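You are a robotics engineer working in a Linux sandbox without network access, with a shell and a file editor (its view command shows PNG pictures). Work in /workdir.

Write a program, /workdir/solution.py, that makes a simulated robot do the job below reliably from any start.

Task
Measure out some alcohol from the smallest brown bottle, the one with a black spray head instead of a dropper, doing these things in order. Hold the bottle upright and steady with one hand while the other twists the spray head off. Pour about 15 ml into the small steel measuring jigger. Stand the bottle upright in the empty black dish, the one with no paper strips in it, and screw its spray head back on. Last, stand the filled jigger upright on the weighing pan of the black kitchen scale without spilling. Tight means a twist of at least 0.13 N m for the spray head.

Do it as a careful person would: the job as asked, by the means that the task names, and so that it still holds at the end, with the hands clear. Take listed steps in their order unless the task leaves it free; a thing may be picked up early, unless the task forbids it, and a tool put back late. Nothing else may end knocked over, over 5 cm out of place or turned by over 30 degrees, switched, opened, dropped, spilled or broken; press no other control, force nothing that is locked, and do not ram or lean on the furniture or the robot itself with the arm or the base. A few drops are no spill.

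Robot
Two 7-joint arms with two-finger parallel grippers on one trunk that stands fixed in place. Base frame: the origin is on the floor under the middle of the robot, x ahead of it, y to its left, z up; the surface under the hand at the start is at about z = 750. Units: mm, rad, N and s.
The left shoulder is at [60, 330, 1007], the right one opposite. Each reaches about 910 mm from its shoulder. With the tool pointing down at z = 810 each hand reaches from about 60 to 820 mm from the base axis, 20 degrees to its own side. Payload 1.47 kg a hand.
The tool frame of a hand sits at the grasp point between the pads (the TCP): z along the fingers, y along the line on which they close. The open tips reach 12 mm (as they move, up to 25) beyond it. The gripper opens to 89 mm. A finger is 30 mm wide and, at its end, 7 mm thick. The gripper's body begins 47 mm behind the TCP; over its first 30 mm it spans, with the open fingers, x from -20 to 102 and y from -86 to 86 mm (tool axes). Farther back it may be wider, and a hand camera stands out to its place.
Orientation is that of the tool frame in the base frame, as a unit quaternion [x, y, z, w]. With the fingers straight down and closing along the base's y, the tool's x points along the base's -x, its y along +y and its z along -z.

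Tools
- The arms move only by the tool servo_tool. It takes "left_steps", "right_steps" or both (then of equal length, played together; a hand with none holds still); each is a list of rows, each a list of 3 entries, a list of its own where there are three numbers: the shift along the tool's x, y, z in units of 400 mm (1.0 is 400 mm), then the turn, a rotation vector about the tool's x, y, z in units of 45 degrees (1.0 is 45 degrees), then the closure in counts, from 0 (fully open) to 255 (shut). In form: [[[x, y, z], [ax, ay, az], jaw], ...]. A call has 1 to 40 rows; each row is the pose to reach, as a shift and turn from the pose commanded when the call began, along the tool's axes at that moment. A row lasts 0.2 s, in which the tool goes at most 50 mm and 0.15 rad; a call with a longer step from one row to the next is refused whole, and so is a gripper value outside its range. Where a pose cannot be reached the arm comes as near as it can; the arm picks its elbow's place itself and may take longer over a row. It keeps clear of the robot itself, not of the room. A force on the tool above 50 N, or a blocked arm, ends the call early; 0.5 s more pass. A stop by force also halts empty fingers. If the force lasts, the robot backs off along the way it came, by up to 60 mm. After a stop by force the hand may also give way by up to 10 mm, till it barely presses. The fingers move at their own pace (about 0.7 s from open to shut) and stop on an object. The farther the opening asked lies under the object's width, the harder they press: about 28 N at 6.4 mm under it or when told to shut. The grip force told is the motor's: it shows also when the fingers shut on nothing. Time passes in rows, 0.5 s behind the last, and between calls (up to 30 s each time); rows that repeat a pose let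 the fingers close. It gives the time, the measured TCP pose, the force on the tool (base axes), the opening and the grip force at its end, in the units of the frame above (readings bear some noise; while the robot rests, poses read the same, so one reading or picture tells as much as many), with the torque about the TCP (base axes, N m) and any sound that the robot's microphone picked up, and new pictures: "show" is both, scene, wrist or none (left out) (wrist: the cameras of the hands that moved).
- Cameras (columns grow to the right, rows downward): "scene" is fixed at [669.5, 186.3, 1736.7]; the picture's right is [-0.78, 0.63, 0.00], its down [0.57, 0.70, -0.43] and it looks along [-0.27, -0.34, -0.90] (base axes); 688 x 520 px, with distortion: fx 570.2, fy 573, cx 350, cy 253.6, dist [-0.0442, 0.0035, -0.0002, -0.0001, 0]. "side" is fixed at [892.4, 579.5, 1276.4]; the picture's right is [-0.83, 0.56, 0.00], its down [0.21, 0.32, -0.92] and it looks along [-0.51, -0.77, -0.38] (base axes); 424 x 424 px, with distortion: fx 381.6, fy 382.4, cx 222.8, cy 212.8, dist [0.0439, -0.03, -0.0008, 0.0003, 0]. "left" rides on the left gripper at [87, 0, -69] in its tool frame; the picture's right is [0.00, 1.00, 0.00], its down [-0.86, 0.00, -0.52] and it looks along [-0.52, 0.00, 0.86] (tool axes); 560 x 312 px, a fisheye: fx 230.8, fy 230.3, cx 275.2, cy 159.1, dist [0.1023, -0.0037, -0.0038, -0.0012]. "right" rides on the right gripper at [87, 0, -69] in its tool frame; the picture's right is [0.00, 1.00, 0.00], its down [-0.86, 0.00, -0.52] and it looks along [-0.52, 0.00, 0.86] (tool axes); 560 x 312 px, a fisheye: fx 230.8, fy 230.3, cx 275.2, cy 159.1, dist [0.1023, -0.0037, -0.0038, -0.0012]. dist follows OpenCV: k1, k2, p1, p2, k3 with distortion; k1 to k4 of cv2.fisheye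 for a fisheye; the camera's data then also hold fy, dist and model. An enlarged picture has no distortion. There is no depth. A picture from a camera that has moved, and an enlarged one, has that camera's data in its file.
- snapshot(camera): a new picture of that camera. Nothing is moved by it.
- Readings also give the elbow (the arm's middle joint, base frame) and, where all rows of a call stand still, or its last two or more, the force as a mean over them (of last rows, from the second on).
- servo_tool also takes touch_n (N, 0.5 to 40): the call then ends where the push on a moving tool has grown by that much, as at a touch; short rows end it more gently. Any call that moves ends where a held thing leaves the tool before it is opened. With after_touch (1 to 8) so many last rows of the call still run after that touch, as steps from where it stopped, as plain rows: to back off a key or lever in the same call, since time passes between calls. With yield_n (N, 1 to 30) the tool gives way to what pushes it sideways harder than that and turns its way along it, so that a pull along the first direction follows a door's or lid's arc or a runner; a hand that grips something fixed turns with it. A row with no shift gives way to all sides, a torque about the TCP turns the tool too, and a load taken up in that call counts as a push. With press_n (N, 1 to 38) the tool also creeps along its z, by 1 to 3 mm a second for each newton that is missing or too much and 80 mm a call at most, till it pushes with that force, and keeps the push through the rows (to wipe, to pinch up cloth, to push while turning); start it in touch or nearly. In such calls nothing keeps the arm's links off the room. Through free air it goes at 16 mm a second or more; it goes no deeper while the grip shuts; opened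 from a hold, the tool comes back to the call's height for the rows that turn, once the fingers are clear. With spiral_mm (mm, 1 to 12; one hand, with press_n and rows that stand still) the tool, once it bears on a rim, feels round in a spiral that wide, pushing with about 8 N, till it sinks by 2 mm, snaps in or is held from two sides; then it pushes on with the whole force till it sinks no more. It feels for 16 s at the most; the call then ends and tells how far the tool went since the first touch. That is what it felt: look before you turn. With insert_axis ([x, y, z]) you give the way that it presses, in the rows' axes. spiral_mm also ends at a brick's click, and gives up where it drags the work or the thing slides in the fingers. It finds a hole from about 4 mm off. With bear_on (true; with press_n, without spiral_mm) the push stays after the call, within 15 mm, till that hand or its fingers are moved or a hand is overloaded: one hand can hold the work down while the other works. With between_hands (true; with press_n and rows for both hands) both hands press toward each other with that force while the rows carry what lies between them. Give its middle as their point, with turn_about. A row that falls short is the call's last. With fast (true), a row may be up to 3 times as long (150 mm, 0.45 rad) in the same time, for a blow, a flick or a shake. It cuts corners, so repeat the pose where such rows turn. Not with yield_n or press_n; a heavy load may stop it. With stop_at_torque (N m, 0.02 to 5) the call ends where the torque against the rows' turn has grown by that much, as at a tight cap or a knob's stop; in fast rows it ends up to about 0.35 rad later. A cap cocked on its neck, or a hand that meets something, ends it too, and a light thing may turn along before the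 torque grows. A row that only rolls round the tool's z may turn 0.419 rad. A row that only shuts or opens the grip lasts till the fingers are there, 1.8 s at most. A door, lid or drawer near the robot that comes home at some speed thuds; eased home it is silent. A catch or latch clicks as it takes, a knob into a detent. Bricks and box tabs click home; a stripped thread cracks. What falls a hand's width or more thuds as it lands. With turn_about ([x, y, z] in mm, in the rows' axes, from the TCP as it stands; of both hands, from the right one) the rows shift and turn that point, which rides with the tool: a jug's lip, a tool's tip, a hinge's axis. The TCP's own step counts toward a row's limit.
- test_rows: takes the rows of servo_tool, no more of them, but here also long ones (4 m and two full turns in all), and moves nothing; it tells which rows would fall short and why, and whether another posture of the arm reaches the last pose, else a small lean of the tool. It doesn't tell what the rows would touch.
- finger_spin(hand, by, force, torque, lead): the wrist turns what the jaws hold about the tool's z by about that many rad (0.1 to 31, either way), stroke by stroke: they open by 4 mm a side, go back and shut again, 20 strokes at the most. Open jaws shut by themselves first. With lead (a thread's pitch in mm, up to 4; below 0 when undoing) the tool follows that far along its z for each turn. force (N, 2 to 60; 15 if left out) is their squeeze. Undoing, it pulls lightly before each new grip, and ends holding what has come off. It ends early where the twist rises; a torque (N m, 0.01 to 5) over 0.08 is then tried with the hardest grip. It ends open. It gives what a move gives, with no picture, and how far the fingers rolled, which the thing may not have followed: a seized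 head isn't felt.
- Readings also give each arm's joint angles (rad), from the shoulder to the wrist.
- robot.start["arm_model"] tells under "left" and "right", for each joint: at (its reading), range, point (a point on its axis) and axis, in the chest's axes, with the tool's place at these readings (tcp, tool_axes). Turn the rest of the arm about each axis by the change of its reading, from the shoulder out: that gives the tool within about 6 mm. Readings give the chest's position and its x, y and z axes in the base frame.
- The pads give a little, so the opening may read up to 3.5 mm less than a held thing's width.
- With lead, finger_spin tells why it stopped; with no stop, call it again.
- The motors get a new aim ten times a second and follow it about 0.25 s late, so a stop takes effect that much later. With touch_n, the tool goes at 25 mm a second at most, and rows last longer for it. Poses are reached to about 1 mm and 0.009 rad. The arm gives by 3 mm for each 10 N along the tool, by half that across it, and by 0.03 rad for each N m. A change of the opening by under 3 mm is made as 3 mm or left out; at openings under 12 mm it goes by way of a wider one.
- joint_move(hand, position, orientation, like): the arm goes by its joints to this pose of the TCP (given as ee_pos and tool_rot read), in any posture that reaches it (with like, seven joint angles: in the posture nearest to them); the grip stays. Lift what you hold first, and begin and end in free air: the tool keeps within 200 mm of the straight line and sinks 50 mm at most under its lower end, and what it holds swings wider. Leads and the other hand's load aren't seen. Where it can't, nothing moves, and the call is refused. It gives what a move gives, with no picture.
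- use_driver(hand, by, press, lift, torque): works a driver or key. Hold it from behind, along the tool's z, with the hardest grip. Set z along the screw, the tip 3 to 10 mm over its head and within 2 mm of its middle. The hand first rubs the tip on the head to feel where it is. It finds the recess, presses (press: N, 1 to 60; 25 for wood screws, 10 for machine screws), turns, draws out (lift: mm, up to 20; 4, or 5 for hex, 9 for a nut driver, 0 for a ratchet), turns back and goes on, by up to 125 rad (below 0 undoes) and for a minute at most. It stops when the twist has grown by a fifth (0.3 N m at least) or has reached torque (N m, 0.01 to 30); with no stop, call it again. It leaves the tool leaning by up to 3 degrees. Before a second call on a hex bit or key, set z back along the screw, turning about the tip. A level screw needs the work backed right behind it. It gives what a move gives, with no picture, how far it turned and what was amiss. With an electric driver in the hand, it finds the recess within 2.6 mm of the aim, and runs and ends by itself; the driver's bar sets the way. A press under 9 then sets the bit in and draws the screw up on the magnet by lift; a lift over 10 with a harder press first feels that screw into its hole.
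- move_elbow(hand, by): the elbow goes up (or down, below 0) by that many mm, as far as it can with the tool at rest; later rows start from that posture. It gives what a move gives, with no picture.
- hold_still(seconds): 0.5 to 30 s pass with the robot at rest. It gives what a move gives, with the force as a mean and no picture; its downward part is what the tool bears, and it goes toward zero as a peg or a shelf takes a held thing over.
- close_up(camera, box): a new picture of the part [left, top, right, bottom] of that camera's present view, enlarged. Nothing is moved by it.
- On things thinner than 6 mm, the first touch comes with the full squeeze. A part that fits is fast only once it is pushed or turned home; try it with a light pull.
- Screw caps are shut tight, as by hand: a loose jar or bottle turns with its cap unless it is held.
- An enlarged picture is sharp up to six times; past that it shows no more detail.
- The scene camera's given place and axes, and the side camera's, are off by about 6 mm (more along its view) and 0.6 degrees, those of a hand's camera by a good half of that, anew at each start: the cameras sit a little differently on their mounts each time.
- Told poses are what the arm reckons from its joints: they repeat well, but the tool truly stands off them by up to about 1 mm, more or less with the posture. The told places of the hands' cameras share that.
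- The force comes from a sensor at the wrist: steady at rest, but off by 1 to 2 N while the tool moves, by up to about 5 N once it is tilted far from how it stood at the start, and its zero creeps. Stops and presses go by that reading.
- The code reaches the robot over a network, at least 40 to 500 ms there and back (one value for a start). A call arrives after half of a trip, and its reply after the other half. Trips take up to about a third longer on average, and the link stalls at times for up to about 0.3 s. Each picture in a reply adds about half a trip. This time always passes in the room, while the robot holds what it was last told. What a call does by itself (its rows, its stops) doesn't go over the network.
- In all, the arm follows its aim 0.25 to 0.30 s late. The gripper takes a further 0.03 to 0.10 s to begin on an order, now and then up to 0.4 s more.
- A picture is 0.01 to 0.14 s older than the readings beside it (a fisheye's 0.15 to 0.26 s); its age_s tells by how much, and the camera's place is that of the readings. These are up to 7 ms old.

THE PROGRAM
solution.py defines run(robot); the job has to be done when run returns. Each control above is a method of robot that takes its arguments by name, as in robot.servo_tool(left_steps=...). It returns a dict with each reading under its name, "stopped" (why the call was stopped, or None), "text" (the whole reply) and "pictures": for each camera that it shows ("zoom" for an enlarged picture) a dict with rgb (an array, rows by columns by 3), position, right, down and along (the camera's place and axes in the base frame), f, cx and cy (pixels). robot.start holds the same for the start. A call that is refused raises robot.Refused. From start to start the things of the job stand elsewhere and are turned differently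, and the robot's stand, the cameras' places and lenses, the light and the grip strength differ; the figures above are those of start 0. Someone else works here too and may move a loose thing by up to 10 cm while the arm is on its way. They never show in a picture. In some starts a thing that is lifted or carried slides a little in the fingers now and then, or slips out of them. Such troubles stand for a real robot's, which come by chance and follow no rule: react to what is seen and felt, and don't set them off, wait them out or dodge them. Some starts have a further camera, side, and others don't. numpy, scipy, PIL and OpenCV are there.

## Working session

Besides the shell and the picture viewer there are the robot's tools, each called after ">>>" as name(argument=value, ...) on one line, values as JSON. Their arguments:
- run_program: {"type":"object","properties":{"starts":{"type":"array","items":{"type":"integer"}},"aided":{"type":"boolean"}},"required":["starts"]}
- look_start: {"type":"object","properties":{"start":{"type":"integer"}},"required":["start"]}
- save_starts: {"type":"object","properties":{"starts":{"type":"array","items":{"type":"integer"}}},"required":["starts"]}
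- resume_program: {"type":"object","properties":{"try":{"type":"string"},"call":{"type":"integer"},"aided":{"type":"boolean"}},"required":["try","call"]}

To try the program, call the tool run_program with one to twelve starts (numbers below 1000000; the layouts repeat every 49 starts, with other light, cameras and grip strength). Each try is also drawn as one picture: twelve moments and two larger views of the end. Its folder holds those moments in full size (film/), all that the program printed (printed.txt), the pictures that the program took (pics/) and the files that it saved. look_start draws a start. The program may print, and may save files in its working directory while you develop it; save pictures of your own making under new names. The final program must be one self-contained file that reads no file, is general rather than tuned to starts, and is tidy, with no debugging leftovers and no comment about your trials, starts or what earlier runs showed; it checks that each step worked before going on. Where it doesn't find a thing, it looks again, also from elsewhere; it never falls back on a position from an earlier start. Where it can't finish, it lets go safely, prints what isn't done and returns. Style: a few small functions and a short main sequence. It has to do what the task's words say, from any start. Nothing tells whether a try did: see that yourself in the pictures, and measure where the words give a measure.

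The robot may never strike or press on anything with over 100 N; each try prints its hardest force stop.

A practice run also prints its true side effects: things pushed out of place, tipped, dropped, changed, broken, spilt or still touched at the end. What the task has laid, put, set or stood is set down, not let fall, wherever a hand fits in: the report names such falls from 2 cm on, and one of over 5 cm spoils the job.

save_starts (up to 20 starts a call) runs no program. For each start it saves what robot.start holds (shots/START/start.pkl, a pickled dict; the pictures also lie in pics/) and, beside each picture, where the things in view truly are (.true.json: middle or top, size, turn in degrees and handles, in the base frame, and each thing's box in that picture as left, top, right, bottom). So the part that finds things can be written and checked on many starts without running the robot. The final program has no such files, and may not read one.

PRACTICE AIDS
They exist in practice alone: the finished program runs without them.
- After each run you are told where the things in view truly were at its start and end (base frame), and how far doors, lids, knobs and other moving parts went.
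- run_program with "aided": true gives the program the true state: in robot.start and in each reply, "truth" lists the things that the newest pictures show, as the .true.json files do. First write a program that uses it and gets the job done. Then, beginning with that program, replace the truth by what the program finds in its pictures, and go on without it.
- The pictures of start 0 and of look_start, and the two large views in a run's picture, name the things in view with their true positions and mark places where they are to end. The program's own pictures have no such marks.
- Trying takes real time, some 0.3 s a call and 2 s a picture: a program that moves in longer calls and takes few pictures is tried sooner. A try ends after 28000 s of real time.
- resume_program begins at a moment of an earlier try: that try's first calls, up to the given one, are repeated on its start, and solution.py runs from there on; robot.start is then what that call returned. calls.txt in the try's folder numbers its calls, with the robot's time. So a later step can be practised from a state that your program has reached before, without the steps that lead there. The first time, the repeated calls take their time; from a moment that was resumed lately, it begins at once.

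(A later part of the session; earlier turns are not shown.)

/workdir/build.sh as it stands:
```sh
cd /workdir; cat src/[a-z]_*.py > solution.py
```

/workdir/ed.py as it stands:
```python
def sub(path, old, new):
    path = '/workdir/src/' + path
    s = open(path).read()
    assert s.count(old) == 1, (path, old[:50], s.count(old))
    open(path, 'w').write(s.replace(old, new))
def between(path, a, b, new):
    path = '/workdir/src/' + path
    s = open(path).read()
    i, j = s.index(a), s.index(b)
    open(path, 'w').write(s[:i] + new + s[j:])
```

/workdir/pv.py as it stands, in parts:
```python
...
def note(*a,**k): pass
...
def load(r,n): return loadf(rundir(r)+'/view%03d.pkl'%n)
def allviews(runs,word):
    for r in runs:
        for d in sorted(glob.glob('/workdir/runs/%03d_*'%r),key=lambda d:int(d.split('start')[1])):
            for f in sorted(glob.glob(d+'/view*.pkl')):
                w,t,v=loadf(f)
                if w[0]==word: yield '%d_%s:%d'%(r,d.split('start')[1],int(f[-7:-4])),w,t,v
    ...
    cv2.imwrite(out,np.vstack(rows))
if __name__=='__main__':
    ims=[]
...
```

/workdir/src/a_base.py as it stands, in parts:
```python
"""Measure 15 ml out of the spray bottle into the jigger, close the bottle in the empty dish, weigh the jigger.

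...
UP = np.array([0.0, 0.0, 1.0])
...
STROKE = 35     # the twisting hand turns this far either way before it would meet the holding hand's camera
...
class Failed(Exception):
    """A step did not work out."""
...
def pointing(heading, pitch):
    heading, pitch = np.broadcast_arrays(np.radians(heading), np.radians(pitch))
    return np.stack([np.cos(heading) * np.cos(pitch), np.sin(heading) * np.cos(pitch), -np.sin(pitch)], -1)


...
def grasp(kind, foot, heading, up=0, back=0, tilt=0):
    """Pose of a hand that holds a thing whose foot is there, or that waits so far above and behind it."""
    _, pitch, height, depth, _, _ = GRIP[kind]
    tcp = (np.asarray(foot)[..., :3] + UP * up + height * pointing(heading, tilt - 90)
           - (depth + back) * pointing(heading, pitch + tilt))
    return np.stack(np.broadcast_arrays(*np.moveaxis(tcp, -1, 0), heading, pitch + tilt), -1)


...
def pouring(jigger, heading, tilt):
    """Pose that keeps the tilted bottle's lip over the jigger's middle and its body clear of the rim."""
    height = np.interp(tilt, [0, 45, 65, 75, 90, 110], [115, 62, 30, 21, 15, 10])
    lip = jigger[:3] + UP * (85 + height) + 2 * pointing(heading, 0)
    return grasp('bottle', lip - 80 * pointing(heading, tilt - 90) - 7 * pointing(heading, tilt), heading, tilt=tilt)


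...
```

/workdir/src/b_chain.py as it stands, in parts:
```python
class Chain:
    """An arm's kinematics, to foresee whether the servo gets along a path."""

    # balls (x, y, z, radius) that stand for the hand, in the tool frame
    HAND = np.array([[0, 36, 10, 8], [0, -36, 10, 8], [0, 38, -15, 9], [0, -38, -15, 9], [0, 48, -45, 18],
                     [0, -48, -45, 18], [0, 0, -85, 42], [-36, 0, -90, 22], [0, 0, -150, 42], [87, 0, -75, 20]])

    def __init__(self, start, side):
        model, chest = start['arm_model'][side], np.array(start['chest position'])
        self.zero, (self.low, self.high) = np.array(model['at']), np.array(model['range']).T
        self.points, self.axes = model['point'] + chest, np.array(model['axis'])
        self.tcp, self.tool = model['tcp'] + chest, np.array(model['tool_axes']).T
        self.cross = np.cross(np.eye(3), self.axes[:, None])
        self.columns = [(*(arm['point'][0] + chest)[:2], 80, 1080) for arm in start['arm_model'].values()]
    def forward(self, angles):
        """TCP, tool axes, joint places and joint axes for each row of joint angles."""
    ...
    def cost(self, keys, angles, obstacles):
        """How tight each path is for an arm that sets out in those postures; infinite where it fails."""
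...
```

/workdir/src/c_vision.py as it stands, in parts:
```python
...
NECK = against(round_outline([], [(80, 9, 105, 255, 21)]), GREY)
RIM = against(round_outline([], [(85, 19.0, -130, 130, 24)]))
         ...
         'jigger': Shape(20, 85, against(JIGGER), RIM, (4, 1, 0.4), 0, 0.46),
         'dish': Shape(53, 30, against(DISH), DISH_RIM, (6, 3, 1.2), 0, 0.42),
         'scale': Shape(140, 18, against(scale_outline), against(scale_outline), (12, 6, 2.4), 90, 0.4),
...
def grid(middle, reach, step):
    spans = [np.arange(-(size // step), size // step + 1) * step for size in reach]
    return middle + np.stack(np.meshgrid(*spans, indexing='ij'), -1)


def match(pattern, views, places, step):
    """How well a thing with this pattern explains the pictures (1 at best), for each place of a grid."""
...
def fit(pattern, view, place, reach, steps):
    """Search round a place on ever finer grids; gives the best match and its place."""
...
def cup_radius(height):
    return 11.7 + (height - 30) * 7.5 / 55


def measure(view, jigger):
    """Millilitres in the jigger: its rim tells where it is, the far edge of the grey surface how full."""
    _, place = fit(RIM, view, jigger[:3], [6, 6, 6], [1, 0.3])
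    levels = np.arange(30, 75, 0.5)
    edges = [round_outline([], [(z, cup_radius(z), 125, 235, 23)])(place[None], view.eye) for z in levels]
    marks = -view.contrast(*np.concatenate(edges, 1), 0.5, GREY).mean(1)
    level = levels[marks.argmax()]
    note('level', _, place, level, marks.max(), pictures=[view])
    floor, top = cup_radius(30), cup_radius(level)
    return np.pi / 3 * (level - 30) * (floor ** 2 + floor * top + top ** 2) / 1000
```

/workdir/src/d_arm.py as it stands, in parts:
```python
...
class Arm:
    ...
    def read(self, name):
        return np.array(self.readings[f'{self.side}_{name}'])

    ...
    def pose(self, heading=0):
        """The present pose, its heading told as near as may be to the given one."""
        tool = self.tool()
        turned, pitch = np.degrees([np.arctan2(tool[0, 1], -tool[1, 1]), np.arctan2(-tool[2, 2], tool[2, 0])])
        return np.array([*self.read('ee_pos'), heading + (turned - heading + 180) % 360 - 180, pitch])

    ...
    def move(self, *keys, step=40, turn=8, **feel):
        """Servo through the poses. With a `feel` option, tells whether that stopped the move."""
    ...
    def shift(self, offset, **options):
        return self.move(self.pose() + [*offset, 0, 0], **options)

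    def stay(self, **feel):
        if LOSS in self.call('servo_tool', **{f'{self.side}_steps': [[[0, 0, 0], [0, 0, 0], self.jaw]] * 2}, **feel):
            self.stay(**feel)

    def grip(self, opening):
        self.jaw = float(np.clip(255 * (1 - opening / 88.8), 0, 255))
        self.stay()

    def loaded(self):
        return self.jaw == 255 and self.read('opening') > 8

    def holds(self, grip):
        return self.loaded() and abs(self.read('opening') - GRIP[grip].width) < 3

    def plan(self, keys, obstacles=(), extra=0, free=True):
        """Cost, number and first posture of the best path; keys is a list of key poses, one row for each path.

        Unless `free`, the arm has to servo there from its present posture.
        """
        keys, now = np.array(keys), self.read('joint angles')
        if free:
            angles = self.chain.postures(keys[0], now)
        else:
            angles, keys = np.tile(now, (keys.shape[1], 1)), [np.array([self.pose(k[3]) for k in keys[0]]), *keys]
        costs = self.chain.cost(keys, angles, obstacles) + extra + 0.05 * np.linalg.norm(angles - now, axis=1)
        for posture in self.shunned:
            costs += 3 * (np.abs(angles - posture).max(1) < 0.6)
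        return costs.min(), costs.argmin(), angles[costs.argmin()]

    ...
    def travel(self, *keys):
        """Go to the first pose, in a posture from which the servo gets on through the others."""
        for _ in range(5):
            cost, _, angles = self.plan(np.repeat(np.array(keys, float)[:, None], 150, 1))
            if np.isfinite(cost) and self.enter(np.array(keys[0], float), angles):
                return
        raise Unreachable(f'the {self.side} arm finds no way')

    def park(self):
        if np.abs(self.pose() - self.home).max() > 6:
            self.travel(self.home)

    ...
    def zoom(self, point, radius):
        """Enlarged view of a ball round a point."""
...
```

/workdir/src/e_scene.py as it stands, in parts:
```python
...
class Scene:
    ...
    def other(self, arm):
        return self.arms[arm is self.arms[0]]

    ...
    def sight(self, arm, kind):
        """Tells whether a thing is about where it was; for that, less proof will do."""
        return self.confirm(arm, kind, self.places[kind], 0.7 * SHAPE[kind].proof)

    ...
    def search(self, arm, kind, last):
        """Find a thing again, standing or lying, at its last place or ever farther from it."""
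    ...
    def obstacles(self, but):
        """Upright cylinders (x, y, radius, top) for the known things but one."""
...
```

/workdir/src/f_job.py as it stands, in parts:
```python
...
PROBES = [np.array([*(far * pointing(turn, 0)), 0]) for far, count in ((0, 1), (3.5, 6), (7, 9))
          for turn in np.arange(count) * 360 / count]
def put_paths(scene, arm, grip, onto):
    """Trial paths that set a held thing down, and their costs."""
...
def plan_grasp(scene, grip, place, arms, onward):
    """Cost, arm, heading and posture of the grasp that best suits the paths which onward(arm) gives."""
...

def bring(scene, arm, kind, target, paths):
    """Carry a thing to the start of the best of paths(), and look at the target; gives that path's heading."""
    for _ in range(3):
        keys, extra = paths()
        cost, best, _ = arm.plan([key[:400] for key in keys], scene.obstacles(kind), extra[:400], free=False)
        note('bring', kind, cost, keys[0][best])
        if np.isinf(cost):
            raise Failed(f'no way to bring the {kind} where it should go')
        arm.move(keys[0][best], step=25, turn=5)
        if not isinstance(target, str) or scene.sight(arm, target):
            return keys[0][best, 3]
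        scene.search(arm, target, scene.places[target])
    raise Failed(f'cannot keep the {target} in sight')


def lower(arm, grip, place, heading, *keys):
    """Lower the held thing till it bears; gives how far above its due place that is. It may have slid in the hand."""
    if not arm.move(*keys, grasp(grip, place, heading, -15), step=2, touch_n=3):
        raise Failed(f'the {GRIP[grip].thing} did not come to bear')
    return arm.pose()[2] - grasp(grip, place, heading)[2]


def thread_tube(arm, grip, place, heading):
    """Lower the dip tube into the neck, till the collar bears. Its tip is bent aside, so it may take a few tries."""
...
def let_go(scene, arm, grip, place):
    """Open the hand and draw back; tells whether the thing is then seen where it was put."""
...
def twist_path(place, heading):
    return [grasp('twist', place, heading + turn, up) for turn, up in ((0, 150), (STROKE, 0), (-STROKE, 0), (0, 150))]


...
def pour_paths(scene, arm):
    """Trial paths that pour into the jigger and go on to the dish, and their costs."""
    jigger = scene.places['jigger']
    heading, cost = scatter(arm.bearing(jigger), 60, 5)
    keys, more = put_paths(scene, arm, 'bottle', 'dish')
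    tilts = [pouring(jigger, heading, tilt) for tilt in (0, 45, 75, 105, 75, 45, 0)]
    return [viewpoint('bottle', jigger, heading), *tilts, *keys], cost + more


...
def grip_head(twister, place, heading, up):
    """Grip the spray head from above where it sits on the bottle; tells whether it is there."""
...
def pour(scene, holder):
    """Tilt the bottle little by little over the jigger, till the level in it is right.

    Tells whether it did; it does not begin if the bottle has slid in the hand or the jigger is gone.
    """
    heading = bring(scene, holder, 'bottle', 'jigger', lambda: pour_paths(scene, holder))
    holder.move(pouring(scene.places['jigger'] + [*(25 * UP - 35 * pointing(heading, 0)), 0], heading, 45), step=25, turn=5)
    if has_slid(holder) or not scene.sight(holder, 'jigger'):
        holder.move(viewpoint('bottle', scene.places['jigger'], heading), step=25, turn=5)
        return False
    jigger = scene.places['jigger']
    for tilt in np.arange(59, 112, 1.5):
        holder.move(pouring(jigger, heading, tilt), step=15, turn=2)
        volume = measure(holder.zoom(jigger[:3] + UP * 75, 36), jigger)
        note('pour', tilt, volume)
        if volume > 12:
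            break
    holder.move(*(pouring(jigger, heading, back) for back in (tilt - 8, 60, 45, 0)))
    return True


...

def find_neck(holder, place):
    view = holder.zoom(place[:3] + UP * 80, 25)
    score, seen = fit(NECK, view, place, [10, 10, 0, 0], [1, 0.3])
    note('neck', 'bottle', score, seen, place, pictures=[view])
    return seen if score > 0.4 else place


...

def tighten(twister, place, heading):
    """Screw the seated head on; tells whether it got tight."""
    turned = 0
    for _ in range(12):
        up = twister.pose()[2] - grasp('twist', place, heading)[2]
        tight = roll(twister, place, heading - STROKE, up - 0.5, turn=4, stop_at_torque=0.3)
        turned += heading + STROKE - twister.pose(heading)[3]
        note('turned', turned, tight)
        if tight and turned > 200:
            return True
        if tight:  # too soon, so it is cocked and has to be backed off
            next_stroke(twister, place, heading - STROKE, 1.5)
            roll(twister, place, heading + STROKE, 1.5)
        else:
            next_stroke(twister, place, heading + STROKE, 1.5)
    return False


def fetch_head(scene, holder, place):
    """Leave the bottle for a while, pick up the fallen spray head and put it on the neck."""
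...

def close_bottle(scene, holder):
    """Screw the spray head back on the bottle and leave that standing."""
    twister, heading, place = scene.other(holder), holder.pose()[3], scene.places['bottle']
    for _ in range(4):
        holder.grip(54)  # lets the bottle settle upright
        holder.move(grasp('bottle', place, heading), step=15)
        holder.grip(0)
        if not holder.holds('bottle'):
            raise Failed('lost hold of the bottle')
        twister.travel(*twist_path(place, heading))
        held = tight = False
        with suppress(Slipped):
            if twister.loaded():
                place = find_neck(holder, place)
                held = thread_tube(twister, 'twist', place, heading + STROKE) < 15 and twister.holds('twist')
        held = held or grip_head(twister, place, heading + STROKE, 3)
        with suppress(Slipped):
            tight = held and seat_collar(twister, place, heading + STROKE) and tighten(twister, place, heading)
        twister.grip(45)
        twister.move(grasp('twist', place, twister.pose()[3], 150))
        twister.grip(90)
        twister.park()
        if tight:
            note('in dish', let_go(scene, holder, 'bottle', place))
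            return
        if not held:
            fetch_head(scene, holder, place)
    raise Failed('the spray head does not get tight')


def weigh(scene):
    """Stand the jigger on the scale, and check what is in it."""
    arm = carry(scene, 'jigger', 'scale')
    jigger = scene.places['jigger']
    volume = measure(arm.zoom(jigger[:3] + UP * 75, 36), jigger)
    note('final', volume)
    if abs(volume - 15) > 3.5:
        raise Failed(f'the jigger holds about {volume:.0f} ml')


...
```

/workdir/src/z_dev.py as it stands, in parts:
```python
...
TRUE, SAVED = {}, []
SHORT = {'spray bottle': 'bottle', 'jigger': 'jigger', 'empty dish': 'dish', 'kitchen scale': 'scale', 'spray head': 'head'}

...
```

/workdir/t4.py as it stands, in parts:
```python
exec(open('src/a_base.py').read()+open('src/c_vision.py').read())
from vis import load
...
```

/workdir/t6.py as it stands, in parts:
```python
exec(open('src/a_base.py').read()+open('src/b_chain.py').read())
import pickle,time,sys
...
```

```bash
cd /workdir && cp -r src src_old44 && cat > e1.py <<'E'
from ed import *
sub('src/b_chain.py', """    HAND = np.array([[0, 36, 10, 8], [0, -36, 10, 8], [0, 38, -15, 9], [0, -38, -15, 9], [0, 48, -45, 18],
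                     [0, -48, -45, 18], [0, 0, -85, 42],""", """    HAND = np.array([[0, 36, 10, 8], [0, -36, 10, 8], [0, 38, -15, 9], [0, -38, -15, 9], [0, 58, -55, 22],
                     [0, -58, -55, 22], [0, 0, -85, 42],""")
sub('src/d_arm.py', """        costs = self.chain.cost(keys, angles, obstacles) + extra + 0.05 * np.linalg.norm(angles - now, axis=1)
""", """        swerve = self.chain.forward((angles + now) / 2)[0] - (keys[0][:, :3] + self.read('ee_pos')) / 2
        effort = 0.03 * np.linalg.norm(angles - now, axis=1) + (swerve ** 2).sum(1) / 400 ** 2
        costs = self.chain.cost(keys, angles, obstacles) + extra + effort
""")
sub('src/c_vision.py', "(6, 3, 1.2), 0, 0.42)", "(6, 3, 1.2), 0, 0.35)")
between('src/c_vision.py', "    floor, top = cup_radius(30), cup_radius(level)", "/ 1000\n", """    floor, top = cup_radius(32.5), cup_radius(level)
    return np.pi / 3 * max(level - 32.5, 0) * (floor ** 2 + floor * top + top ** 2) / 1000
""")
E
cat ed.py; python e1.py; tail -8 src/c_vision.py
```

```text
def sub(path, old, new):
    path = '/workdir/src/' + path
    s = open(path).read()
    assert s.count(old) == 1, (path, old[:50], s.count(old))
    open(path, 'w').write(s.replace(old, new))
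def between(path, a, b, new):
    path = '/workdir/src/' + path
    s = open(path).read()
    i, j = s.index(a), s.index(b)
    open(path, 'w').write(s[:i] + new + s[j:])
    edges = [round_outline([], [(z, cup_radius(z), 125, 235, 23)])(place[None], view.eye) for z in levels]
    marks = -view.contrast(*np.concatenate(edges, 1), 0.5, GREY).mean(1)
    level = levels[marks.argmax()]
    note('level', _, place, level, marks.max(), pictures=[view])
    floor, top = cup_radius(30), cup_radius(level)
    return np.pi / 3 * (level - 30) * (floor ** 2 + floor * top + top ** 2) / 1000

Traceback (most recent call last):
  File "/workdir/e1.py", line 2, in <module>
    sub('src/b_chain.py', """    HAND = np.array([[0, 36, 10, 8], [0, -36, 10, 8], [0, 38, -15, 9], [0, -38, -15, 9], [0, 48, -45, 18],
    ~~~^^^^^^^^^^^^^^^^^^^^^^^^^^^^^^^^^^^^^^^^^^^^^^^^^^^^^^^^^^^^^^^^^^^^^^^^^^^^^^^^^^^^^^^^^^^^^^^^^^^^^^^^^^^^^^^^^^^^^^^^^^^^^^^^
  File "/workdir/ed.py", line 3, in sub
    s = open(path).read()
        ~~~~^^^^^^
FileNotFoundError: [Errno 2] No such file or directory: '/workdir/src/src/b_chain.py'
```

```bash
cd /workdir && cat > e1.py <<'E'
from ed import *
sub('b_chain.py', """[0, -38, -15, 9], [0, 48, -45, 18],
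                     [0, -48, -45, 18], [0, 0, -85, 42],""", """[0, -38, -15, 9], [0, 58, -55, 22],
                     [0, -58, -55, 22], [0, 0, -85, 42],""")
sub('d_arm.py', """        costs = self.chain.cost(keys, angles, obstacles) + extra + 0.05 * np.linalg.norm(angles - now, axis=1)
""", """        swerve = self.chain.forward((angles + now) / 2)[0] - (keys[0][:, :3] + self.read('ee_pos')) / 2
        effort = 0.03 * np.linalg.norm(angles - now, axis=1) + (swerve ** 2).sum(1) / 400 ** 2
        costs = self.chain.cost(keys, angles, obstacles) + extra + effort
""")
sub('c_vision.py', "(6, 3, 1.2), 0, 0.42)", "(6, 3, 1.2), 0, 0.35)")
sub('c_vision.py', """    floor, top = cup_radius(30), cup_radius(level)
    return np.pi / 3 * (level - 30) * (""", """    floor, top = cup_radius(32.5), cup_radius(level)
    return np.pi / 3 * max(level - 32.5, 0) * (""")
between('f_job.py', "def bring(", "def lower(", '''def bring(scene, arm, kind, target, paths):
    """Carry a thing to the start of the best of paths(), and look at the target; gives that path's heading."""
    for _ in range(3):
        keys, extra = paths()
        starts = np.array([arm.pose(key[3] + way) for key, way in zip(keys[0], [-180, 180] * 400)])  # either way round
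        cost, best, _ = arm.plan([starts, *(key[:800] for key in keys)], scene.obstacles(kind), extra[:800], free=False)
        note('bring', kind, cost, keys[0][best], starts[best, 3])
        if np.isinf(cost):
            raise Failed(f'no way to bring the {kind} where it should go')
        arm.move(starts[best], keys[0][best], step=25, turn=5)
        if not isinstance(target, str) or scene.sight(arm, target):
            return keys[0][best, 3]
        scene.search(arm, target, scene.places[target])
    raise Failed(f'cannot keep the {target} in sight')


''')
between('f_job.py', "    jigger = scene.places['jigger']\n    for tilt in np.arange(59", "    holder.move(*(pouring(jigger, heading, back)", '''    jigger, tilt, volume = scene.places['jigger'], 57, 0
    while volume < 13.5 and tilt < 110:
        tilt += 1 if volume else 2
        holder.move(pouring(jigger, heading, tilt), step=15, turn=2)
        volume = measure(holder, jigger)
        note('pour', tilt, volume)
        if volume > 12.3:  # stop the flow, and see what has run in by then
            holder.move(pouring(jigger, heading, tilt - 8))
            holder.stay()
            volume = measure(holder, jigger)
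            note('pour', tilt - 8, volume)
''')
sub('f_job.py', "for back in (tilt - 8, 60, 45, 0)))", "for back in (60, 45, 0)))")
sub('f_job.py', """    jigger = scene.places['jigger']
    volume = measure(arm.zoom(jigger[:3] + UP * 75, 36), jigger)
""", """    volume = measure(arm, scene.places['jigger'])
""")
sub('f_job.py', "abs(volume - 15) > 3.5", "abs(volume - 15) > 3")
sub('c_vision.py', "def measure(view, jigger):", "def measure(arm, jigger):")
sub('c_vision.py', "    _, place = fit(RIM, view, jigger[:3]", "    view = arm.zoom(jigger[:3] + UP * 75, 36)\n    _, place = fit(RIM, view, jigger[:3]")
between('f_job.py', "def find_neck(", "def tighten(", '''def steady(holder, place):
    """Let the bottle settle upright between the fingers, and hold it again."""
    holder.grip(54)
    holder.move(grasp('bottle', place, holder.pose()[3]), step=15)
    holder.grip(0)
    if not holder.holds('bottle'):
        raise Failed('lost hold of the bottle')


def find_neck(holder, place):
    """The fingers centre the bottle sideways; how deep it lies in them shows only where the neck stands out."""
    view = holder.zoom(place[:3] + UP * 80, 25)
    places = place[:3] + np.arange(-4, 4.1, 0.25)[:, None] * pointing(holder.pose()[3], 0)
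    scores = match(NECK, [view], places, 0.5)
    note('neck', 'bottle', scores.max(), np.r_[places[scores.argmax()], 0], place, pictures=[view])
    return np.r_[places[scores.argmax()], 0] if scores.max() > 0.6 else place


def seat_collar(twister, place, heading):
    """Feel round the neck's rim; tells whether the collar sank onto the thread."""
    seat = grasp('twist', place, heading, 6)[2]
    for offset in PROBES[1:7:2]:
        rim = twister.pose()[2]
        if rim > seat:
            twister.stay(press_n=5, spiral_mm=3)
        if twister.pose()[2] < max(rim - 5, seat):
            return True
        twister.shift(UP * 8)
        twister.move(grasp('twist', place + offset, heading, 22), step=5)
        lower(twister, 'twist', place + offset, heading)
    return False


''')
between('f_job.py', "def close_bottle(", "def weigh(", '''def close_bottle(scene, holder):
    """Screw the spray head back on the bottle and leave that standing."""
    twister, heading = scene.other(holder), holder.pose()[3]
    steady(holder, scene.places['bottle'])
    place = find_neck(holder, scene.places['bottle'])
    for _ in range(4):
        twister.travel(*twist_path(place, heading))
        held = tight = False
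        with suppress(Slipped):
            if twister.loaded():
                held = thread_tube(twister, 'twist', place, heading + STROKE) < 15 and twister.holds('twist')
        held = held or grip_head(twister, place, heading + STROKE, 3)
        with suppress(Slipped):
            tight = held and seat_collar(twister, place, heading + STROKE) and tighten(twister, place, heading)
        twister.grip(45)
        twister.move(grasp('twist', place, twister.pose()[3], 150))
        twister.grip(90)
        twister.park()
        if tight:
            note('in dish', let_go(scene, holder, 'bottle', place))
            return
        if not held:
            fetch_head(scene, holder, place)
        steady(holder, place)
    raise Failed('the spray head does not get tight')


''')
E
python e1.py; cat > t17.py <<'E'
from pv import *
for name,w,t,v in allviews([42,44],'neck'):
    view=v[0]; place=w[4]; along=view.axes[2].copy(); along[2]=0; along/=np.linalg.norm(along)
    d=np.arange(-4,4.1,0.25); places=place[:3]+d[:,None]*along
    s=match(NECK,[view],places,0.5)
    print(name,'%.2f'%s.max(),d[s.argmax()],places[s.argmax()],t['bottle'][:2],'old %.2f'%w[2],w[3][:2])
E
python t17.py
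```

```text
42_10:50 0.62 2.5 [ 447.09 -123.81  755.  ] [449, -123] old 0.92 [ 447.2 -122.9]
42_14:47 0.72 0.0 [297.6  15.  755. ] [299, 16] old 0.72 [297.9  15. ]
42_15:48 0.92 -0.75 [ 374.87 -124.61  755.  ] [375, -124] old 0.92 [ 374.9 -124.5]
42_16:48 0.88 0.25 [336.23 -74.31 755.  ] [337, -74] old 0.88 [336.3 -74.4]
44_8:47 0.87 2.25 [335.21 -86.8  755.  ] [337, -87] old 0.90 [335.3 -86.4]
44_9:48 0.66 -1.0 [ 323.84 -230.7   755.  ] [322, -231] old 0.67 [ 323.8 -230.6]
44_11:48 0.77 0.5 [ 279.34 -244.63  755.  ] [278, -245] old 0.92 [ 278.9 -244.2]
44_12:46 0.65 -0.25 [273.18 -95.83 755.  ] [272, -97] old 0.52 [274.7 -86.7]
44_13:51 0.62 -1.75 [ 318.45 -252.11  755.  ] [318, -256] old 0.79 [ 317.  -254.1]
44_18:45 0.79 -0.75 [ 365.1  -169.11  755.  ] [365, -169] old 0.85 [ 364.8 -168.8]
44_19:62 0.62 0.25 [ 253.04 -187.99  755.  ] [252, -188] old 0.64 [ 262.5 -188.1]
44_20:50 0.85 0.5 [ 408.41 -264.28  755.  ] [408, -265] old 0.85 [ 408.3 -264.3]
```

```bash
cd /workdir && cat > e2.py <<'E'
from ed import *
between('f_job.py', "def find_neck(", "def seat_collar(", '''def find_neck(holder, place):
    """The fingers centre the bottle sideways; how deep it lies in them shows only where the neck stands out."""
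    view = holder.zoom(place[:3] + UP * 80, 25)
    ahead, aside = np.c_[pointing(holder.pose()[3] + np.array([0, 90]), 0), [0, 0]]
    places = place + grid(0, [4, 1.25], 0.25).reshape(-1, 2) @ [ahead, aside]
    scores = match(NECK, [view], places, 0.5)
    note('neck', 'bottle', scores.max(), places[scores.argmax()], place, pictures=[view])
    return places[scores.argmax()] if scores.max() > 0.6 else place


''')
E
python e2.py; cat > t17.py <<'E'
from pv import *
for name,w,t,v in allviews([42,44],'neck'):
    view=v[0]; along=view.axes[2]
    class H:
        zoom=lambda *a: view
        pose=lambda s: [0,0,0,np.degrees(np.arctan2(along[1],along[0]))]
    note=lambda *a,**k: print(name,'%.2f'%a[2],a[3]-a[4],'old',w[3]-w[4])
    import pv; pv.note=note
    find_neck(H(),w[4])
E
python t17.py; ls shots/3; python - <<'E'
import json
print([ (t['name'],t['centre']) for t in json.load(open('/workdir/shots/3/pics/000_scene.true.json'))][:30])
E
```

```text
42_10:50 0.92 [2.58 0.79 0.   0.  ] old [2.6 0.7 0.  0. ]
42_14:47 0.72 [0. 0. 0. 0.] old [0.3 0.  0.  0. ]
42_15:48 0.92 [-0.73  0.19  0.    0.  ] old [-0.7  0.3  0.   0. ]
42_16:48 0.88 [ 0.32 -0.14  0.    0.  ] old [0.3 0.  0.  0. ]
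44_8:47 0.90 [2.55 0.04 0.   0.  ] old [2.3 0.  0.  0. ]
44_9:48 0.67 [0.22 1.01 0.   0.  ] old [0.4 1.  0.  0. ]
44_11:48 0.92 [-0.77  0.17  0.    0.  ] old [-0.7  0.   0.   0. ]
44_12:46 0.66 [0.02 0.35 0.   0.  ] old [1.7 9.3 0.  0. ]
44_13:51 0.79 [-0.79 -0.05  0.    0.  ] old [-1.  -0.3  0.   0. ]
44_18:45 0.84 [-0.28  1.22  0.    0.  ] old [0. 1. 0. 0.]
44_19:62 0.70 [-0.38  0.33  0.    0.  ] old [ 9.3 -0.3  0.   0. ]
44_20:50 0.85 [ 0.27 -0.49  0.    0.  ] old [ 0.3 -0.3  0.   0. ]
pics
start.pklTraceback (most recent call last):
  File "<stdin>", line 2, in <module>
TypeError: string indices must be integers, not 'str'
```

```bash
cd /workdir && cat > t21.py <<'E'
from pv import *
import json,time
import pv
SHORT = {'spray bottle': 'bottle', 'jigger': 'jigger', 'empty dish': 'dish', 'kitchen scale': 'scale'}
def mock(n):
    class R: start=pickle.load(open(f'shots/{n}/start.pkl','rb'))
    scene=Scene(R); scene.bare[:]=1
    for f in glob.glob(f'shots/{n}/pics/*.true.json'):
        j=json.load(open(f)); things=j['things'] if 'things' in j else next(v for v in j.values() if isinstance(v,list))
        for t in things:
            if t['name'] in SHORT: scene.places[SHORT[t['name']]]=np.array([*t['centre'][:2],750,t.get('yaw',0) if 'scale' in t['name'] else 0.])
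    return scene
if __name__=='__main__':
  new=Chain.HAND.copy(); old=new.copy(); old[4]=[0,48,-45,18]; old[5]=[0,-48,-45,18]
  for n in range(19,40):
    scene=mock(n); out=[]
    if len(scene.places)<4: print(n,scene.places.keys()); continue
    for H in (old,new):
        Chain.HAND=H
        c=plan_grasp(scene,'jigger',scene.places['jigger'],scene.arms,lambda arm: put_paths(scene,arm,'jigger',np.array([500,-50,750,0.])))
        out.append('%.2f %s %.0f'%(c[0],c[1].side,c[2]))
    print(n,{k:v[:2] for k,v in scene.places.items()},out,flush=True)
E
time python t21.py
```

```text
19 {'bottle': array([725., -44.]), 'jigger': array([755.,  65.]), 'dish': array([ 253., -188.]), 'scale': array([370., 230.])} ['0.23 left -16', '0.23 left -16']
20 {'bottle': array([ 725., -194.]), 'jigger': array([714.,  67.]), 'dish': array([ 406., -265.]), 'scale': array([370.,  80.])} ['0.32 left -47', '0.31 left -38']
21 {'bottle': array([725., -44.]), 'jigger': array([929., 229.]), 'dish': array([275.,  37.]), 'scale': array([370., 230.])} ['0.35 left 2', '0.35 left 2']
22 {'bottle': array([725., -94.]), 'jigger': array([748.,   3.]), 'dish': array([367.,  -5.]), 'scale': array([370., 180.])} ['0.35 left -34', '0.43 left -40']
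23 {'bottle': array([775., -94.]), 'jigger': array([802.,  19.]), 'dish': array([ 499., -121.]), 'scale': array([420., 180.])} ['0.50 left -49', '0.50 left -49']
24 {'bottle': array([ 775., -144.]), 'jigger': array([773.,  97.]), 'dish': array([ 448., -267.]), 'scale': array([420., 130.])} ['0.24 right 23', '0.24 right 23']
25 {'bottle': array([ 725., -194.]), 'jigger': array([723.,  47.]), 'dish': array([ 365., -298.]), 'scale': array([370.,  80.])} ['0.31 left -40', '0.30 left -40']
26 {'bottle': array([ 725., -144.]), 'jigger': array([714., 127.]), 'dish': array([ 342., -396.]), 'scale': array([370., 130.])} ['0.28 left -12', '0.29 left -12']
27 {'bottle': array([725., -94.]), 'jigger': array([714., 154.]), 'dish': array([ 346., -199.]), 'scale': array([370., 180.])} ['0.25 right 47', '0.25 right 47']
28 {'bottle': array([725., -94.]), 'jigger': array([753.,  -7.]), 'dish': array([ 370., -304.]), 'scale': array([370., 180.])} ['0.24 left -21', '0.26 left -34']
29 {'bottle': array([725., -94.]), 'jigger': array([729., 183.]), 'dish': array([ 352., -126.]), 'scale': array([370., 180.])} ['0.26 right 34', '0.26 right 34']
30 {'bottle': array([ 775., -144.]), 'jigger': array([773.,  97.]), 'dish': array([ 457., -263.]), 'scale': array([420., 130.])} ['0.28 left -13', '0.28 left -13']
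31 {'bottle': array([725., -94.]), 'jigger': array([785.,  -6.]), 'dish': array([ 387., -197.]), 'scale': array([370., 180.])} ['0.24 left -32', '0.24 left -32']
32 {'bottle': array([ 725., -144.]), 'jigger': array([713., 137.]), 'dish': array([ 449., -238.]), 'scale': array([370., 130.])} ['0.27 left -12', '0.28 left -12']
33 {'bottle': array([ 725., -194.]), 'jigger': array([701.,  66.]), 'dish': array([ 251., -135.]), 'scale': array([370.,  80.])} ['0.31 left -47', '0.30 left -39']
34 {'bottle': array([725., -44.]), 'jigger': array([723., 197.]), 'dish': array([ 421., -218.]), 'scale': array([370., 230.])} ['0.27 right 20', '0.27 right 20']
35 {'bottle': array([ 725., -194.]), 'jigger': array([ 787., -105.]), 'dish': array([ 339., -313.]), 'scale': array([370.,  80.])} ['0.30 left -61', '0.30 left -47']
36 {'bottle': array([ 725., -144.]), 'jigger': array([723.,  98.]), 'dish': array([ 317., -275.]), 'scale': array([370., 130.])} ['0.24 left -14', '0.25 left -14']
37 {'bottle': array([725., -44.]), 'jigger': array([928., 232.]), 'dish': array([299.,  20.]), 'scale': array([370., 230.])} ['0.26 left -14', '0.26 left -14']
38 {'bottle': array([ 725., -144.]), 'jigger': array([711., 126.]), 'dish': array([ 238., -113.]), 'scale': array([370., 130.])} ['0.28 left -13', '0.29 left -13']
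39 {'bottle': array([ 775., -144.]), 'jigger': array([803., -36.]), 'dish': array([ 310., -160.]), 'scale': array([420., 130.])} ['0.24 left -34', '0.24 left -34']
real	0m58.540s
user	0m57.011s
sys	0m1.559s
```

```bash
cd /workdir && sh build.sh && python -c "import ast;ast.parse(open('solution.py').read())"
```

```text
(no output)
```

>>> run_program(starts=[19,21,22,23,24,25,26,27,28,29], aided=true)

```text
start 19: the program ran to its end; ended at 538 s after 260 calls; force stops 0; side effects: none; picture: runs/045_start19/film.png
truly, at the start (base frame, mm): spray bottle middle [725.0, -44.0, 790.0], turned -50.0 degrees; jigger middle [755.0, 65.0, 793.0], turned -2.0 degrees; empty dish middle [253.0, -188.0, 765.0], turned -37.0 degrees; kitchen scale pan top [388.0, 230.0, 768.0], turned -90.0 degrees; kitchen scale tare button middle [284.0, 175.0, 769.0], slid to -0.0 (shut 0.0, open 2.0); kitchen scale middle [370.0, 230.0, 759.0], turned -90.0 degrees; record card middle [598.0, 214.0, 751.0], turned -88.0 degrees
truly, at the end (base frame, mm): spray bottle middle [253.0, -189.0, 795.0], turned -129.0 degrees; jigger middle [383.0, 225.0, 811.0], turned 14.0 degrees; empty dish middle [253.0, -188.0, 765.0], turned -37.0 degrees; kitchen scale pan top [388.0, 230.0, 768.0], turned -90.0 degrees; used glove middle [591.0, 498.0, 764.0]; scent menu middle [620.0, 497.0, 751.0], turned -88.0 degrees; paper straw middle [611.0, 379.0, 756.0], turned 177.0 degrees; metal sheet middle [633.0, 424.0, 750.0], turned -89.0 degrees; spray button middle [253.0, -189.0, 859.0], slid to -0.0 (shut 0.0, open 4.0); metal sheet middle [629.0, -388.0, 751.0], turned -93.0 degrees; kitchen scale middle [370.0, 230.0, 759.0], turned -90.0 degrees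; instruction card middle [635.0, 363.0, 752.0], turned -90.0 degrees; scent menu middle [640.0, 370.0, 751.0], turned -91.0 degrees
truly, parts that move: kitchen scale tare button slides from 0 (shut) to 2 (open) mm: -0 at the start, -0 to -0 on the way, -0 at the end; spray button slides from 0 (shut) to 4 (open) mm: -0 at the start, -0 to -0 on the way, -0 at the end
Not done: standing 15 ml on the scale (cannot find the jigger again).

start 21: the program ran to its end; ended at 405 s after 202 calls; force stops 0; side effects: none; picture: runs/045_start21/film.png
truly, at the start (base frame, mm): spray bottle middle [725.0, -44.0, 790.0], turned -50.0 degrees; jigger middle [929.0, 229.0, 793.0], turned -17.0 degrees; empty dish middle [275.0, 37.0, 765.0], turned 59.0 degrees; kitchen scale pan top [388.0, 230.0, 768.0], turned -90.0 degrees; kitchen scale tare button middle [284.0, 175.0, 769.0], slid to -0.0 (shut 0.0, open 2.0); kitchen scale middle [370.0, 230.0, 759.0], turned -90.0 degrees
truly, at the end (base frame, mm): spray bottle middle [276.0, 38.0, 795.0], turned -12.0 degrees; jigger middle [387.0, 229.0, 811.0], turned -1.0 degrees; empty dish middle [275.0, 37.0, 765.0], turned 59.0 degrees; kitchen scale pan top [388.0, 230.0, 768.0], turned -90.0 degrees; used glove middle [591.0, 498.0, 764.0]; scent menu middle [620.0, 497.0, 751.0], turned -88.0 degrees; paper straw middle [611.0, 379.0, 756.0], turned 177.0 degrees; metal sheet middle [633.0, 424.0, 750.0], turned -89.0 degrees; metal sheet middle [629.0, -388.0, 751.0], turned -93.0 degrees; kitchen scale middle [370.0, 230.0, 759.0], turned -90.0 degrees; instruction card middle [635.0, 363.0, 752.0], turned -90.0 degrees; scent menu middle [640.0, 370.0, 751.0], turned -91.0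 degrees
truly, parts that move: kitchen scale tare button slides from 0 (shut) to 2 (open) mm: -0 at the start, -0 to -0 on the way, -0 at the end; spray button slides from 0 (shut) to 4 (open) mm: -0 at the start, -0 to -0 on the way, -0 at the end

start 22: the program ran to its end; ended at 405 s after 197 calls; force stops 0; side effects: none; picture: runs/045_start22/film.png
truly, at the start (base frame, mm): spray bottle middle [725.0, -94.0, 790.0], turned -50.0 degrees; jigger middle [748.0, 3.0, 793.0], turned 15.0 degrees; empty dish middle [367.0, -5.0, 765.0], turned 166.0 degrees; kitchen scale pan top [388.0, 180.0, 768.0], turned -90.0 degrees; kitchen scale tare button middle [284.0, 125.0, 769.0], slid to -0.0 (shut 0.0, open 2.0); kitchen scale middle [370.0, 180.0, 759.0], turned -90.0 degrees
truly, at the end (base frame, mm): spray bottle middle [368.0, -6.0, 795.0], turned -42.0 degrees; jigger middle [384.0, 179.0, 811.0], turned 82.0 degrees; empty dish middle [367.0, -5.0, 765.0], turned 166.0 degrees; kitchen scale pan top [388.0, 180.0, 768.0], turned -90.0 degrees; used glove middle [591.0, 448.0, 764.0]; scent menu middle [620.0, 447.0, 751.0], turned -88.0 degrees; ink pad middle [560.0, 725.0, 758.0], turned -90.0 degrees; metal sheet middle [629.0, -438.0, 751.0], turned -93.0 degrees; metal sheet middle [633.0, 374.0, 750.0], turned -89.0 degrees; paper straw middle [611.0, 329.0, 756.0], turned 177.0 degrees
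truly, parts that move: kitchen scale tare button slides from 0 (shut) to 2 (open) mm: -0 at the start, -0 to -0 on the way, -0 at the end; spray button slides from 0 (shut) to 4 (open) mm: -0 at the start, -0 to -0 on the way, -0 at the end

start 23: the program ran to its end; ended at 384 s after 207 calls; force stops 0; side effects: none; picture: runs/045_start23/film.png
truly, at the start (base frame, mm): spray bottle middle [775.0, -94.0, 790.0], turned -50.0 degrees; jigger middle [802.0, 19.0, 793.0], turned 175.0 degrees; empty dish middle [499.0, -121.0, 765.0], turned -147.0 degrees; kitchen scale pan top [438.0, 180.0, 768.0], turned -90.0 degrees; kitchen scale tare button middle [334.0, 125.0, 769.0], slid to -0.0 (shut 0.0, open 2.0); kitchen scale middle [420.0, 180.0, 759.0], turned -90.0 degrees
truly, at the end (base frame, mm): spray bottle middle [501.0, -122.0, 795.0], turned -55.0 degrees; jigger middle [445.0, 170.0, 811.0], turned -91.0 degrees; empty dish middle [499.0, -121.0, 765.0], turned -147.0 degrees; kitchen scale pan top [438.0, 180.0, 768.0], turned -90.0 degrees; used glove middle [641.0, 448.0, 764.0]; ink pad middle [610.0, 725.0, 758.0], turned -90.0 degrees; scent menu middle [670.0, 447.0, 751.0], turned -88.0 degrees
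truly, parts that move: kitchen scale tare button slides from 0 (shut) to 2 (open) mm: -0 at the start, -0 to -0 on the way, -0 at the end; spray button slides from 0 (shut) to 4 (open) mm: -0 at the start, -0 to -0 on the way, -0 at the end

start 24: the program ran to its end; ended at 382 s after 202 calls; force stops 0; side effects: none; picture: runs/045_start24/film.png
truly, at the start (base frame, mm): spray bottle middle [775.0, -144.0, 790.0], turned -50.0 degrees; jigger middle [773.0, 97.0, 793.0], turned -90.0 degrees; empty dish middle [448.0, -267.0, 765.0], turned 43.0 degrees; kitchen scale pan top [438.0, 130.0, 768.0], turned -90.0 degrees; kitchen scale tare button middle [334.0, 75.0, 769.0], slid to -0.0 (shut 0.0, open 2.0); kitchen scale middle [420.0, 130.0, 759.0], turned -90.0 degrees; spray button middle [775.0, -144.0, 854.0], slid to -0.0 (shut 0.0, open 4.0); spray head middle [775.0, -144.0, 801.0], turned -50.0 degrees
truly, at the end (base frame, mm): spray bottle middle [448.0, -267.0, 795.0], turned -70.0 degrees; jigger middle [501.0, -50.0, 793.0], turned -114.0 degrees; empty dish middle [448.0, -267.0, 765.0], turned 43.0 degrees; kitchen scale pan top [438.0, 130.0, 768.0], turned -90.0 degrees; spray button middle [448.0, -267.0, 859.0], slid to -0.0 (shut 0.0, open 4.0); spray head middle [448.0, -267.0, 806.0], turned -14.0 degrees; ink pad middle [610.0, 675.0, 758.0], turned -90.0 degrees; used glove middle [641.0, 398.0, 764.0]; rubber stamp middle [545.0, 785.0, 789.0], turned -90.0 degrees; metal sheet middle [679.0, -488.0, 751.0], turned -93.0 degrees
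truly, parts that move: kitchen scale tare button slides from 0 (shut) to 2 (open) mm: -0 at the start, -0 to -0 on the way, -0 at the end; spray button slides from 0 (shut) to 4 (open) mm: -0 at the start, -0 to -0 on the way, -0 at the end
Not done: standing 15 ml on the scale (the left hand could not go where it should).

start 25: the program ran to its end; ended at 379 s after 205 calls; force stops 0; side effects: none; picture: runs/045_start25/film.png
truly, at the start (base frame, mm): spray bottle middle [725.0, -194.0, 790.0], turned -50.0 degrees; jigger middle [723.0, 47.0, 793.0], turned -90.0 degrees; empty dish middle [365.0, -298.0, 765.0], turned -88.0 degrees; kitchen scale pan top [388.0, 80.0, 768.0], turned -90.0 degrees; kitchen scale middle [370.0, 80.0, 759.0], turned -90.0 degrees; kitchen scale tare button middle [284.0, 25.0, 769.0], slid to -0.0 (shut 0.0, open 2.0); record card middle [598.0, 64.0, 751.0], turned -88.0 degrees; paper straw middle [611.0, 229.0, 756.0], turned 177.0 degrees; instruction card middle [635.0, 213.0, 752.0], turned -90.0 degrees; scent menu middle [640.0, 220.0, 751.0], turned -91.0 degrees; metal sheet middle [633.0, 274.0, 750.0], turned -89.0 degrees
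truly, at the end (base frame, mm): spray bottle middle [363.0, -300.0, 795.0], turned -45.0 degrees; jigger middle [388.0, 81.0, 811.0], turned -45.0 degrees; empty dish middle [365.0, -298.0, 765.0], turned -88.0 degrees; kitchen scale pan top [388.0, 80.0, 768.0], turned -90.0 degrees; spray button middle [363.0, -300.0, 859.0], slid to -0.0 (shut 0.0, open 4.0); spray head middle [363.0, -300.0, 806.0], turned 14.0 degrees; ink pad middle [560.0, 625.0, 758.0], turned -90.0 degrees; rubber stamp middle [495.0, 735.0, 789.0], turned -90.0 degrees; metal sheet middle [629.0, -538.0, 751.0], turned -93.0 degrees; used glove middle [591.0, 348.0, 764.0]; candle jar middle [689.0, -451.0, 798.0], turned -20.0 degrees; dial middle [520.0, 825.0, 798.0], turned to 0.0 degrees (shut 0.0, open 355.0); scent menu middle [620.0, 347.0, 751.0], turned -88.0 degrees
truly, parts that move: kitchen scale tare button slides from 0 (shut) to 2 (open) mm: -0 at the start, -0 to -0 on the way, -0 at the end; spray button slides from 0 (shut) to 4 (open) mm: -0 at the start, -0 to -0 on the way, -0 at the end; dial turns from 0 (shut) to 355 (open) degrees: 0 at the start, 0 to 0 on the way, 0 at the end

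start 26: the program ran to its end; ended at 361 s after 213 calls; force stops 0; side effects: none; picture: runs/045_start26/film.png
truly, at the start (base frame, mm): spray bottle middle [725.0, -144.0, 790.0], turned -50.0 degrees; jigger middle [714.0, 127.0, 793.0], turned 90.0 degrees; empty dish middle [342.0, -396.0, 765.0], turned -116.0 degrees; kitchen scale pan top [388.0, 130.0, 768.0], turned -90.0 degrees; kitchen scale middle [370.0, 130.0, 759.0], turned -90.0 degrees; kitchen scale tare button middle [284.0, 75.0, 769.0], slid to -0.0 (shut 0.0, open 2.0); spray button middle [725.0, -144.0, 854.0], slid to -0.0 (shut 0.0, open 4.0); spray head middle [725.0, -144.0, 801.0], turned -50.0 degrees; candle jar middle [689.0, -401.0, 798.0], turned -20.0 degrees; scent strip middle [733.0, -299.0, 783.0], turned -120.0 degrees; record card middle [598.0, 114.0, 751.0], turned -88.0 degrees
truly, at the end (base frame, mm): spray bottle middle [341.0, -398.0, 795.0], turned -76.0 degrees; jigger middle [387.0, 117.0, 811.0], turned 116.0 degrees; empty dish middle [342.0, -396.0, 765.0], turned -116.0 degrees; kitchen scale pan top [388.0, 130.0, 768.0], turned -90.0 degrees; spray button middle [341.0, -398.0, 859.0], slid to -0.0 (shut 0.0, open 4.0); spray head middle [341.0, -398.0, 806.0], turned -11.0 degrees; ink pad middle [560.0, 675.0, 758.0], turned -90.0 degrees; used glove middle [591.0, 398.0, 764.0]; metal sheet middle [629.0, -488.0, 751.0], turned -93.0 degrees; rubber stamp middle [495.0, 785.0, 789.0], turned -90.0 degrees; scent menu middle [620.0, 397.0, 751.0], turned -88.0 degrees; candle jar middle [689.0, -401.0, 798.0], turned -20.0 degrees
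truly, parts that move: kitchen scale tare button slides from 0 (shut) to 2 (open) mm: -0 at the start, -0 to -0 on the way, -0 at the end; spray button slides from 0 (shut) to 4 (open) mm: -0 at the start, -0 to -0 on the way, -0 at the end

start 27: the program ran to its end; ended at 710 s after 347 calls; force stops 0; side effects: none; picture: runs/045_start27/film.png
truly, at the start (base frame, mm): spray bottle middle [725.0, -94.0, 790.0], turned -50.0 degrees; jigger middle [714.0, 154.0, 793.0], turned -152.0 degrees; empty dish middle [346.0, -199.0, 765.0], turned 159.0 degrees; kitchen scale pan top [388.0, 180.0, 768.0], turned -90.0 degrees; kitchen scale tare button middle [284.0, 125.0, 769.0], slid to -0.0 (shut 0.0, open 2.0); kitchen scale middle [370.0, 180.0, 759.0], turned -90.0 degrees; spray button middle [725.0, -94.0, 854.0], slid to -0.0 (shut 0.0, open 4.0); record card middle [598.0, 164.0, 751.0], turned -88.0 degrees; spray head middle [725.0, -94.0, 801.0], turned -50.0 degrees; candle jar middle [689.0, -351.0, 798.0], turned -20.0 degrees; scent strip middle [733.0, -249.0, 783.0], turned -120.0 degrees
truly, at the end (base frame, mm): spray bottle middle [344.0, -202.0, 795.0], turned -87.0 degrees; jigger middle [384.0, 178.0, 811.0], turned -174.0 degrees; empty dish middle [346.0, -199.0, 765.0], turned 159.0 degrees; kitchen scale pan top [388.0, 180.0, 768.0], turned -90.0 degrees; used glove middle [591.0, 448.0, 764.0]; spray button middle [344.0, -202.0, 859.0], slid to -0.0 (shut 0.0, open 4.0); scent menu middle [620.0, 447.0, 751.0], turned -88.0 degrees; spray head middle [344.0, -202.0, 806.0], turned 137.0 degrees; ink pad middle [560.0, 725.0, 758.0], turned -90.0 degrees; metal sheet middle [629.0, -438.0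, 751.0], turned -93.0 degrees; metal sheet middle [633.0, 374.0, 750.0], turned -89.0 degrees; paper straw middle [611.0, 329.0, 756.0], turned 177.0 degrees
truly, parts that move: kitchen scale tare button slides from 0 (shut) to 2 (open) mm: -0 at the start, -0 to -0 on the way, -0 at the end; spray button slides from 0 (shut) to 4 (open) mm: -0 at the start, -0 to -0 on the way, -0 at the end

start 28: the program ran to its end; ended at 357 s after 200 calls; force stops 0; side effects: none; picture: runs/045_start28/film.png
truly, at the start (base frame, mm): spray bottle middle [725.0, -94.0, 790.0], turned -50.0 degrees; jigger middle [753.0, -7.0, 793.0], turned -95.0 degrees; empty dish middle [370.0, -304.0, 765.0], turned -141.0 degrees; kitchen scale pan top [388.0, 180.0, 768.0], turned -90.0 degrees; kitchen scale middle [370.0, 180.0, 759.0], turned -90.0 degrees; kitchen scale tare button middle [284.0, 125.0, 769.0], slid to -0.0 (shut 0.0, open 2.0); record card middle [598.0, 164.0, 751.0], turned -88.0 degrees; spray button middle [725.0, -94.0, 854.0], slid to -0.0 (shut 0.0, open 4.0)
truly, at the end (base frame, mm): spray bottle middle [370.0, -304.0, 795.0], turned -72.0 degrees; jigger middle [385.0, 180.0, 811.0], turned -64.0 degrees; empty dish middle [370.0, -304.0, 765.0], turned -141.0 degrees; kitchen scale pan top [388.0, 180.0, 768.0], turned -90.0 degrees; spray button middle [370.0, -304.0, 859.0], slid to -0.0 (shut 0.0, open 4.0); spray head middle [370.0, -304.0, 806.0], turned -24.0 degrees; used glove middle [591.0, 448.0, 764.0]; scent menu middle [620.0, 447.0, 751.0], turned -88.0 degrees; ink pad middle [560.0, 725.0, 758.0], turned -90.0 degrees; metal sheet middle [629.0, -438.0, 751.0], turned -93.0 degrees; metal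 sheet middle [633.0, 374.0, 750.0], turned -89.0 degrees; paper straw middle [611.0, 329.0, 756.0], turned 177.0 degrees
truly, parts that move: kitchen scale tare button slides from 0 (shut) to 2 (open) mm: -0 at the start, -0 to -0 on the way, -0 at the end; spray button slides from 0 (shut) to 4 (open) mm: -0 at the start, -0 to -0 on the way, -0 at the end

start 29: the program ran to its end; ended at 381 s after 193 calls; force stops 0; side effects: none; picture: runs/045_start29/film.png
truly, at the start (base frame, mm): spray bottle middle [725.0, -94.0, 790.0], turned -50.0 degrees; jigger middle [729.0, 183.0, 793.0], turned -90.0 degrees; empty dish middle [352.0, -126.0, 765.0], turned -68.0 degrees; kitchen scale pan top [388.0, 180.0, 768.0], turned -90.0 degrees; kitchen scale middle [370.0, 180.0, 759.0], turned -90.0 degrees; kitchen scale tare button middle [284.0, 125.0, 769.0], slid to -0.0 (shut 0.0, open 2.0); record card middle [598.0, 164.0, 751.0], turned -88.0 degrees
truly, at the end (base frame, mm): spray bottle middle [348.0, -129.0, 795.0], turned -87.0 degrees; jigger middle [386.0, 173.0, 811.0], turned -46.0 degrees; empty dish middle [352.0, -126.0, 765.0], turned -68.0 degrees; kitchen scale pan top [388.0, 180.0, 768.0], turned -90.0 degrees; used glove middle [591.0, 448.0, 764.0]; scent menu middle [620.0, 447.0, 751.0], turned -88.0 degrees; ink pad middle [560.0, 725.0, 758.0], turned -90.0 degrees; metal sheet middle [629.0, -438.0, 751.0], turned -93.0 degrees; metal sheet middle [633.0, 374.0, 750.0], turned -89.0 degrees; paper straw middle [611.0, 329.0, 756.0], turned 177.0 degrees
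truly, parts that move: kitchen scale tare button slides from 0 (shut) to 2 (open) mm: -0 at the start, -0 to -0 on the way, -0 at the end; spray button slides from 0 (shut) to 4 (open) mm: -0 at the start, -0 to -0 on the way, -0 at the end
```

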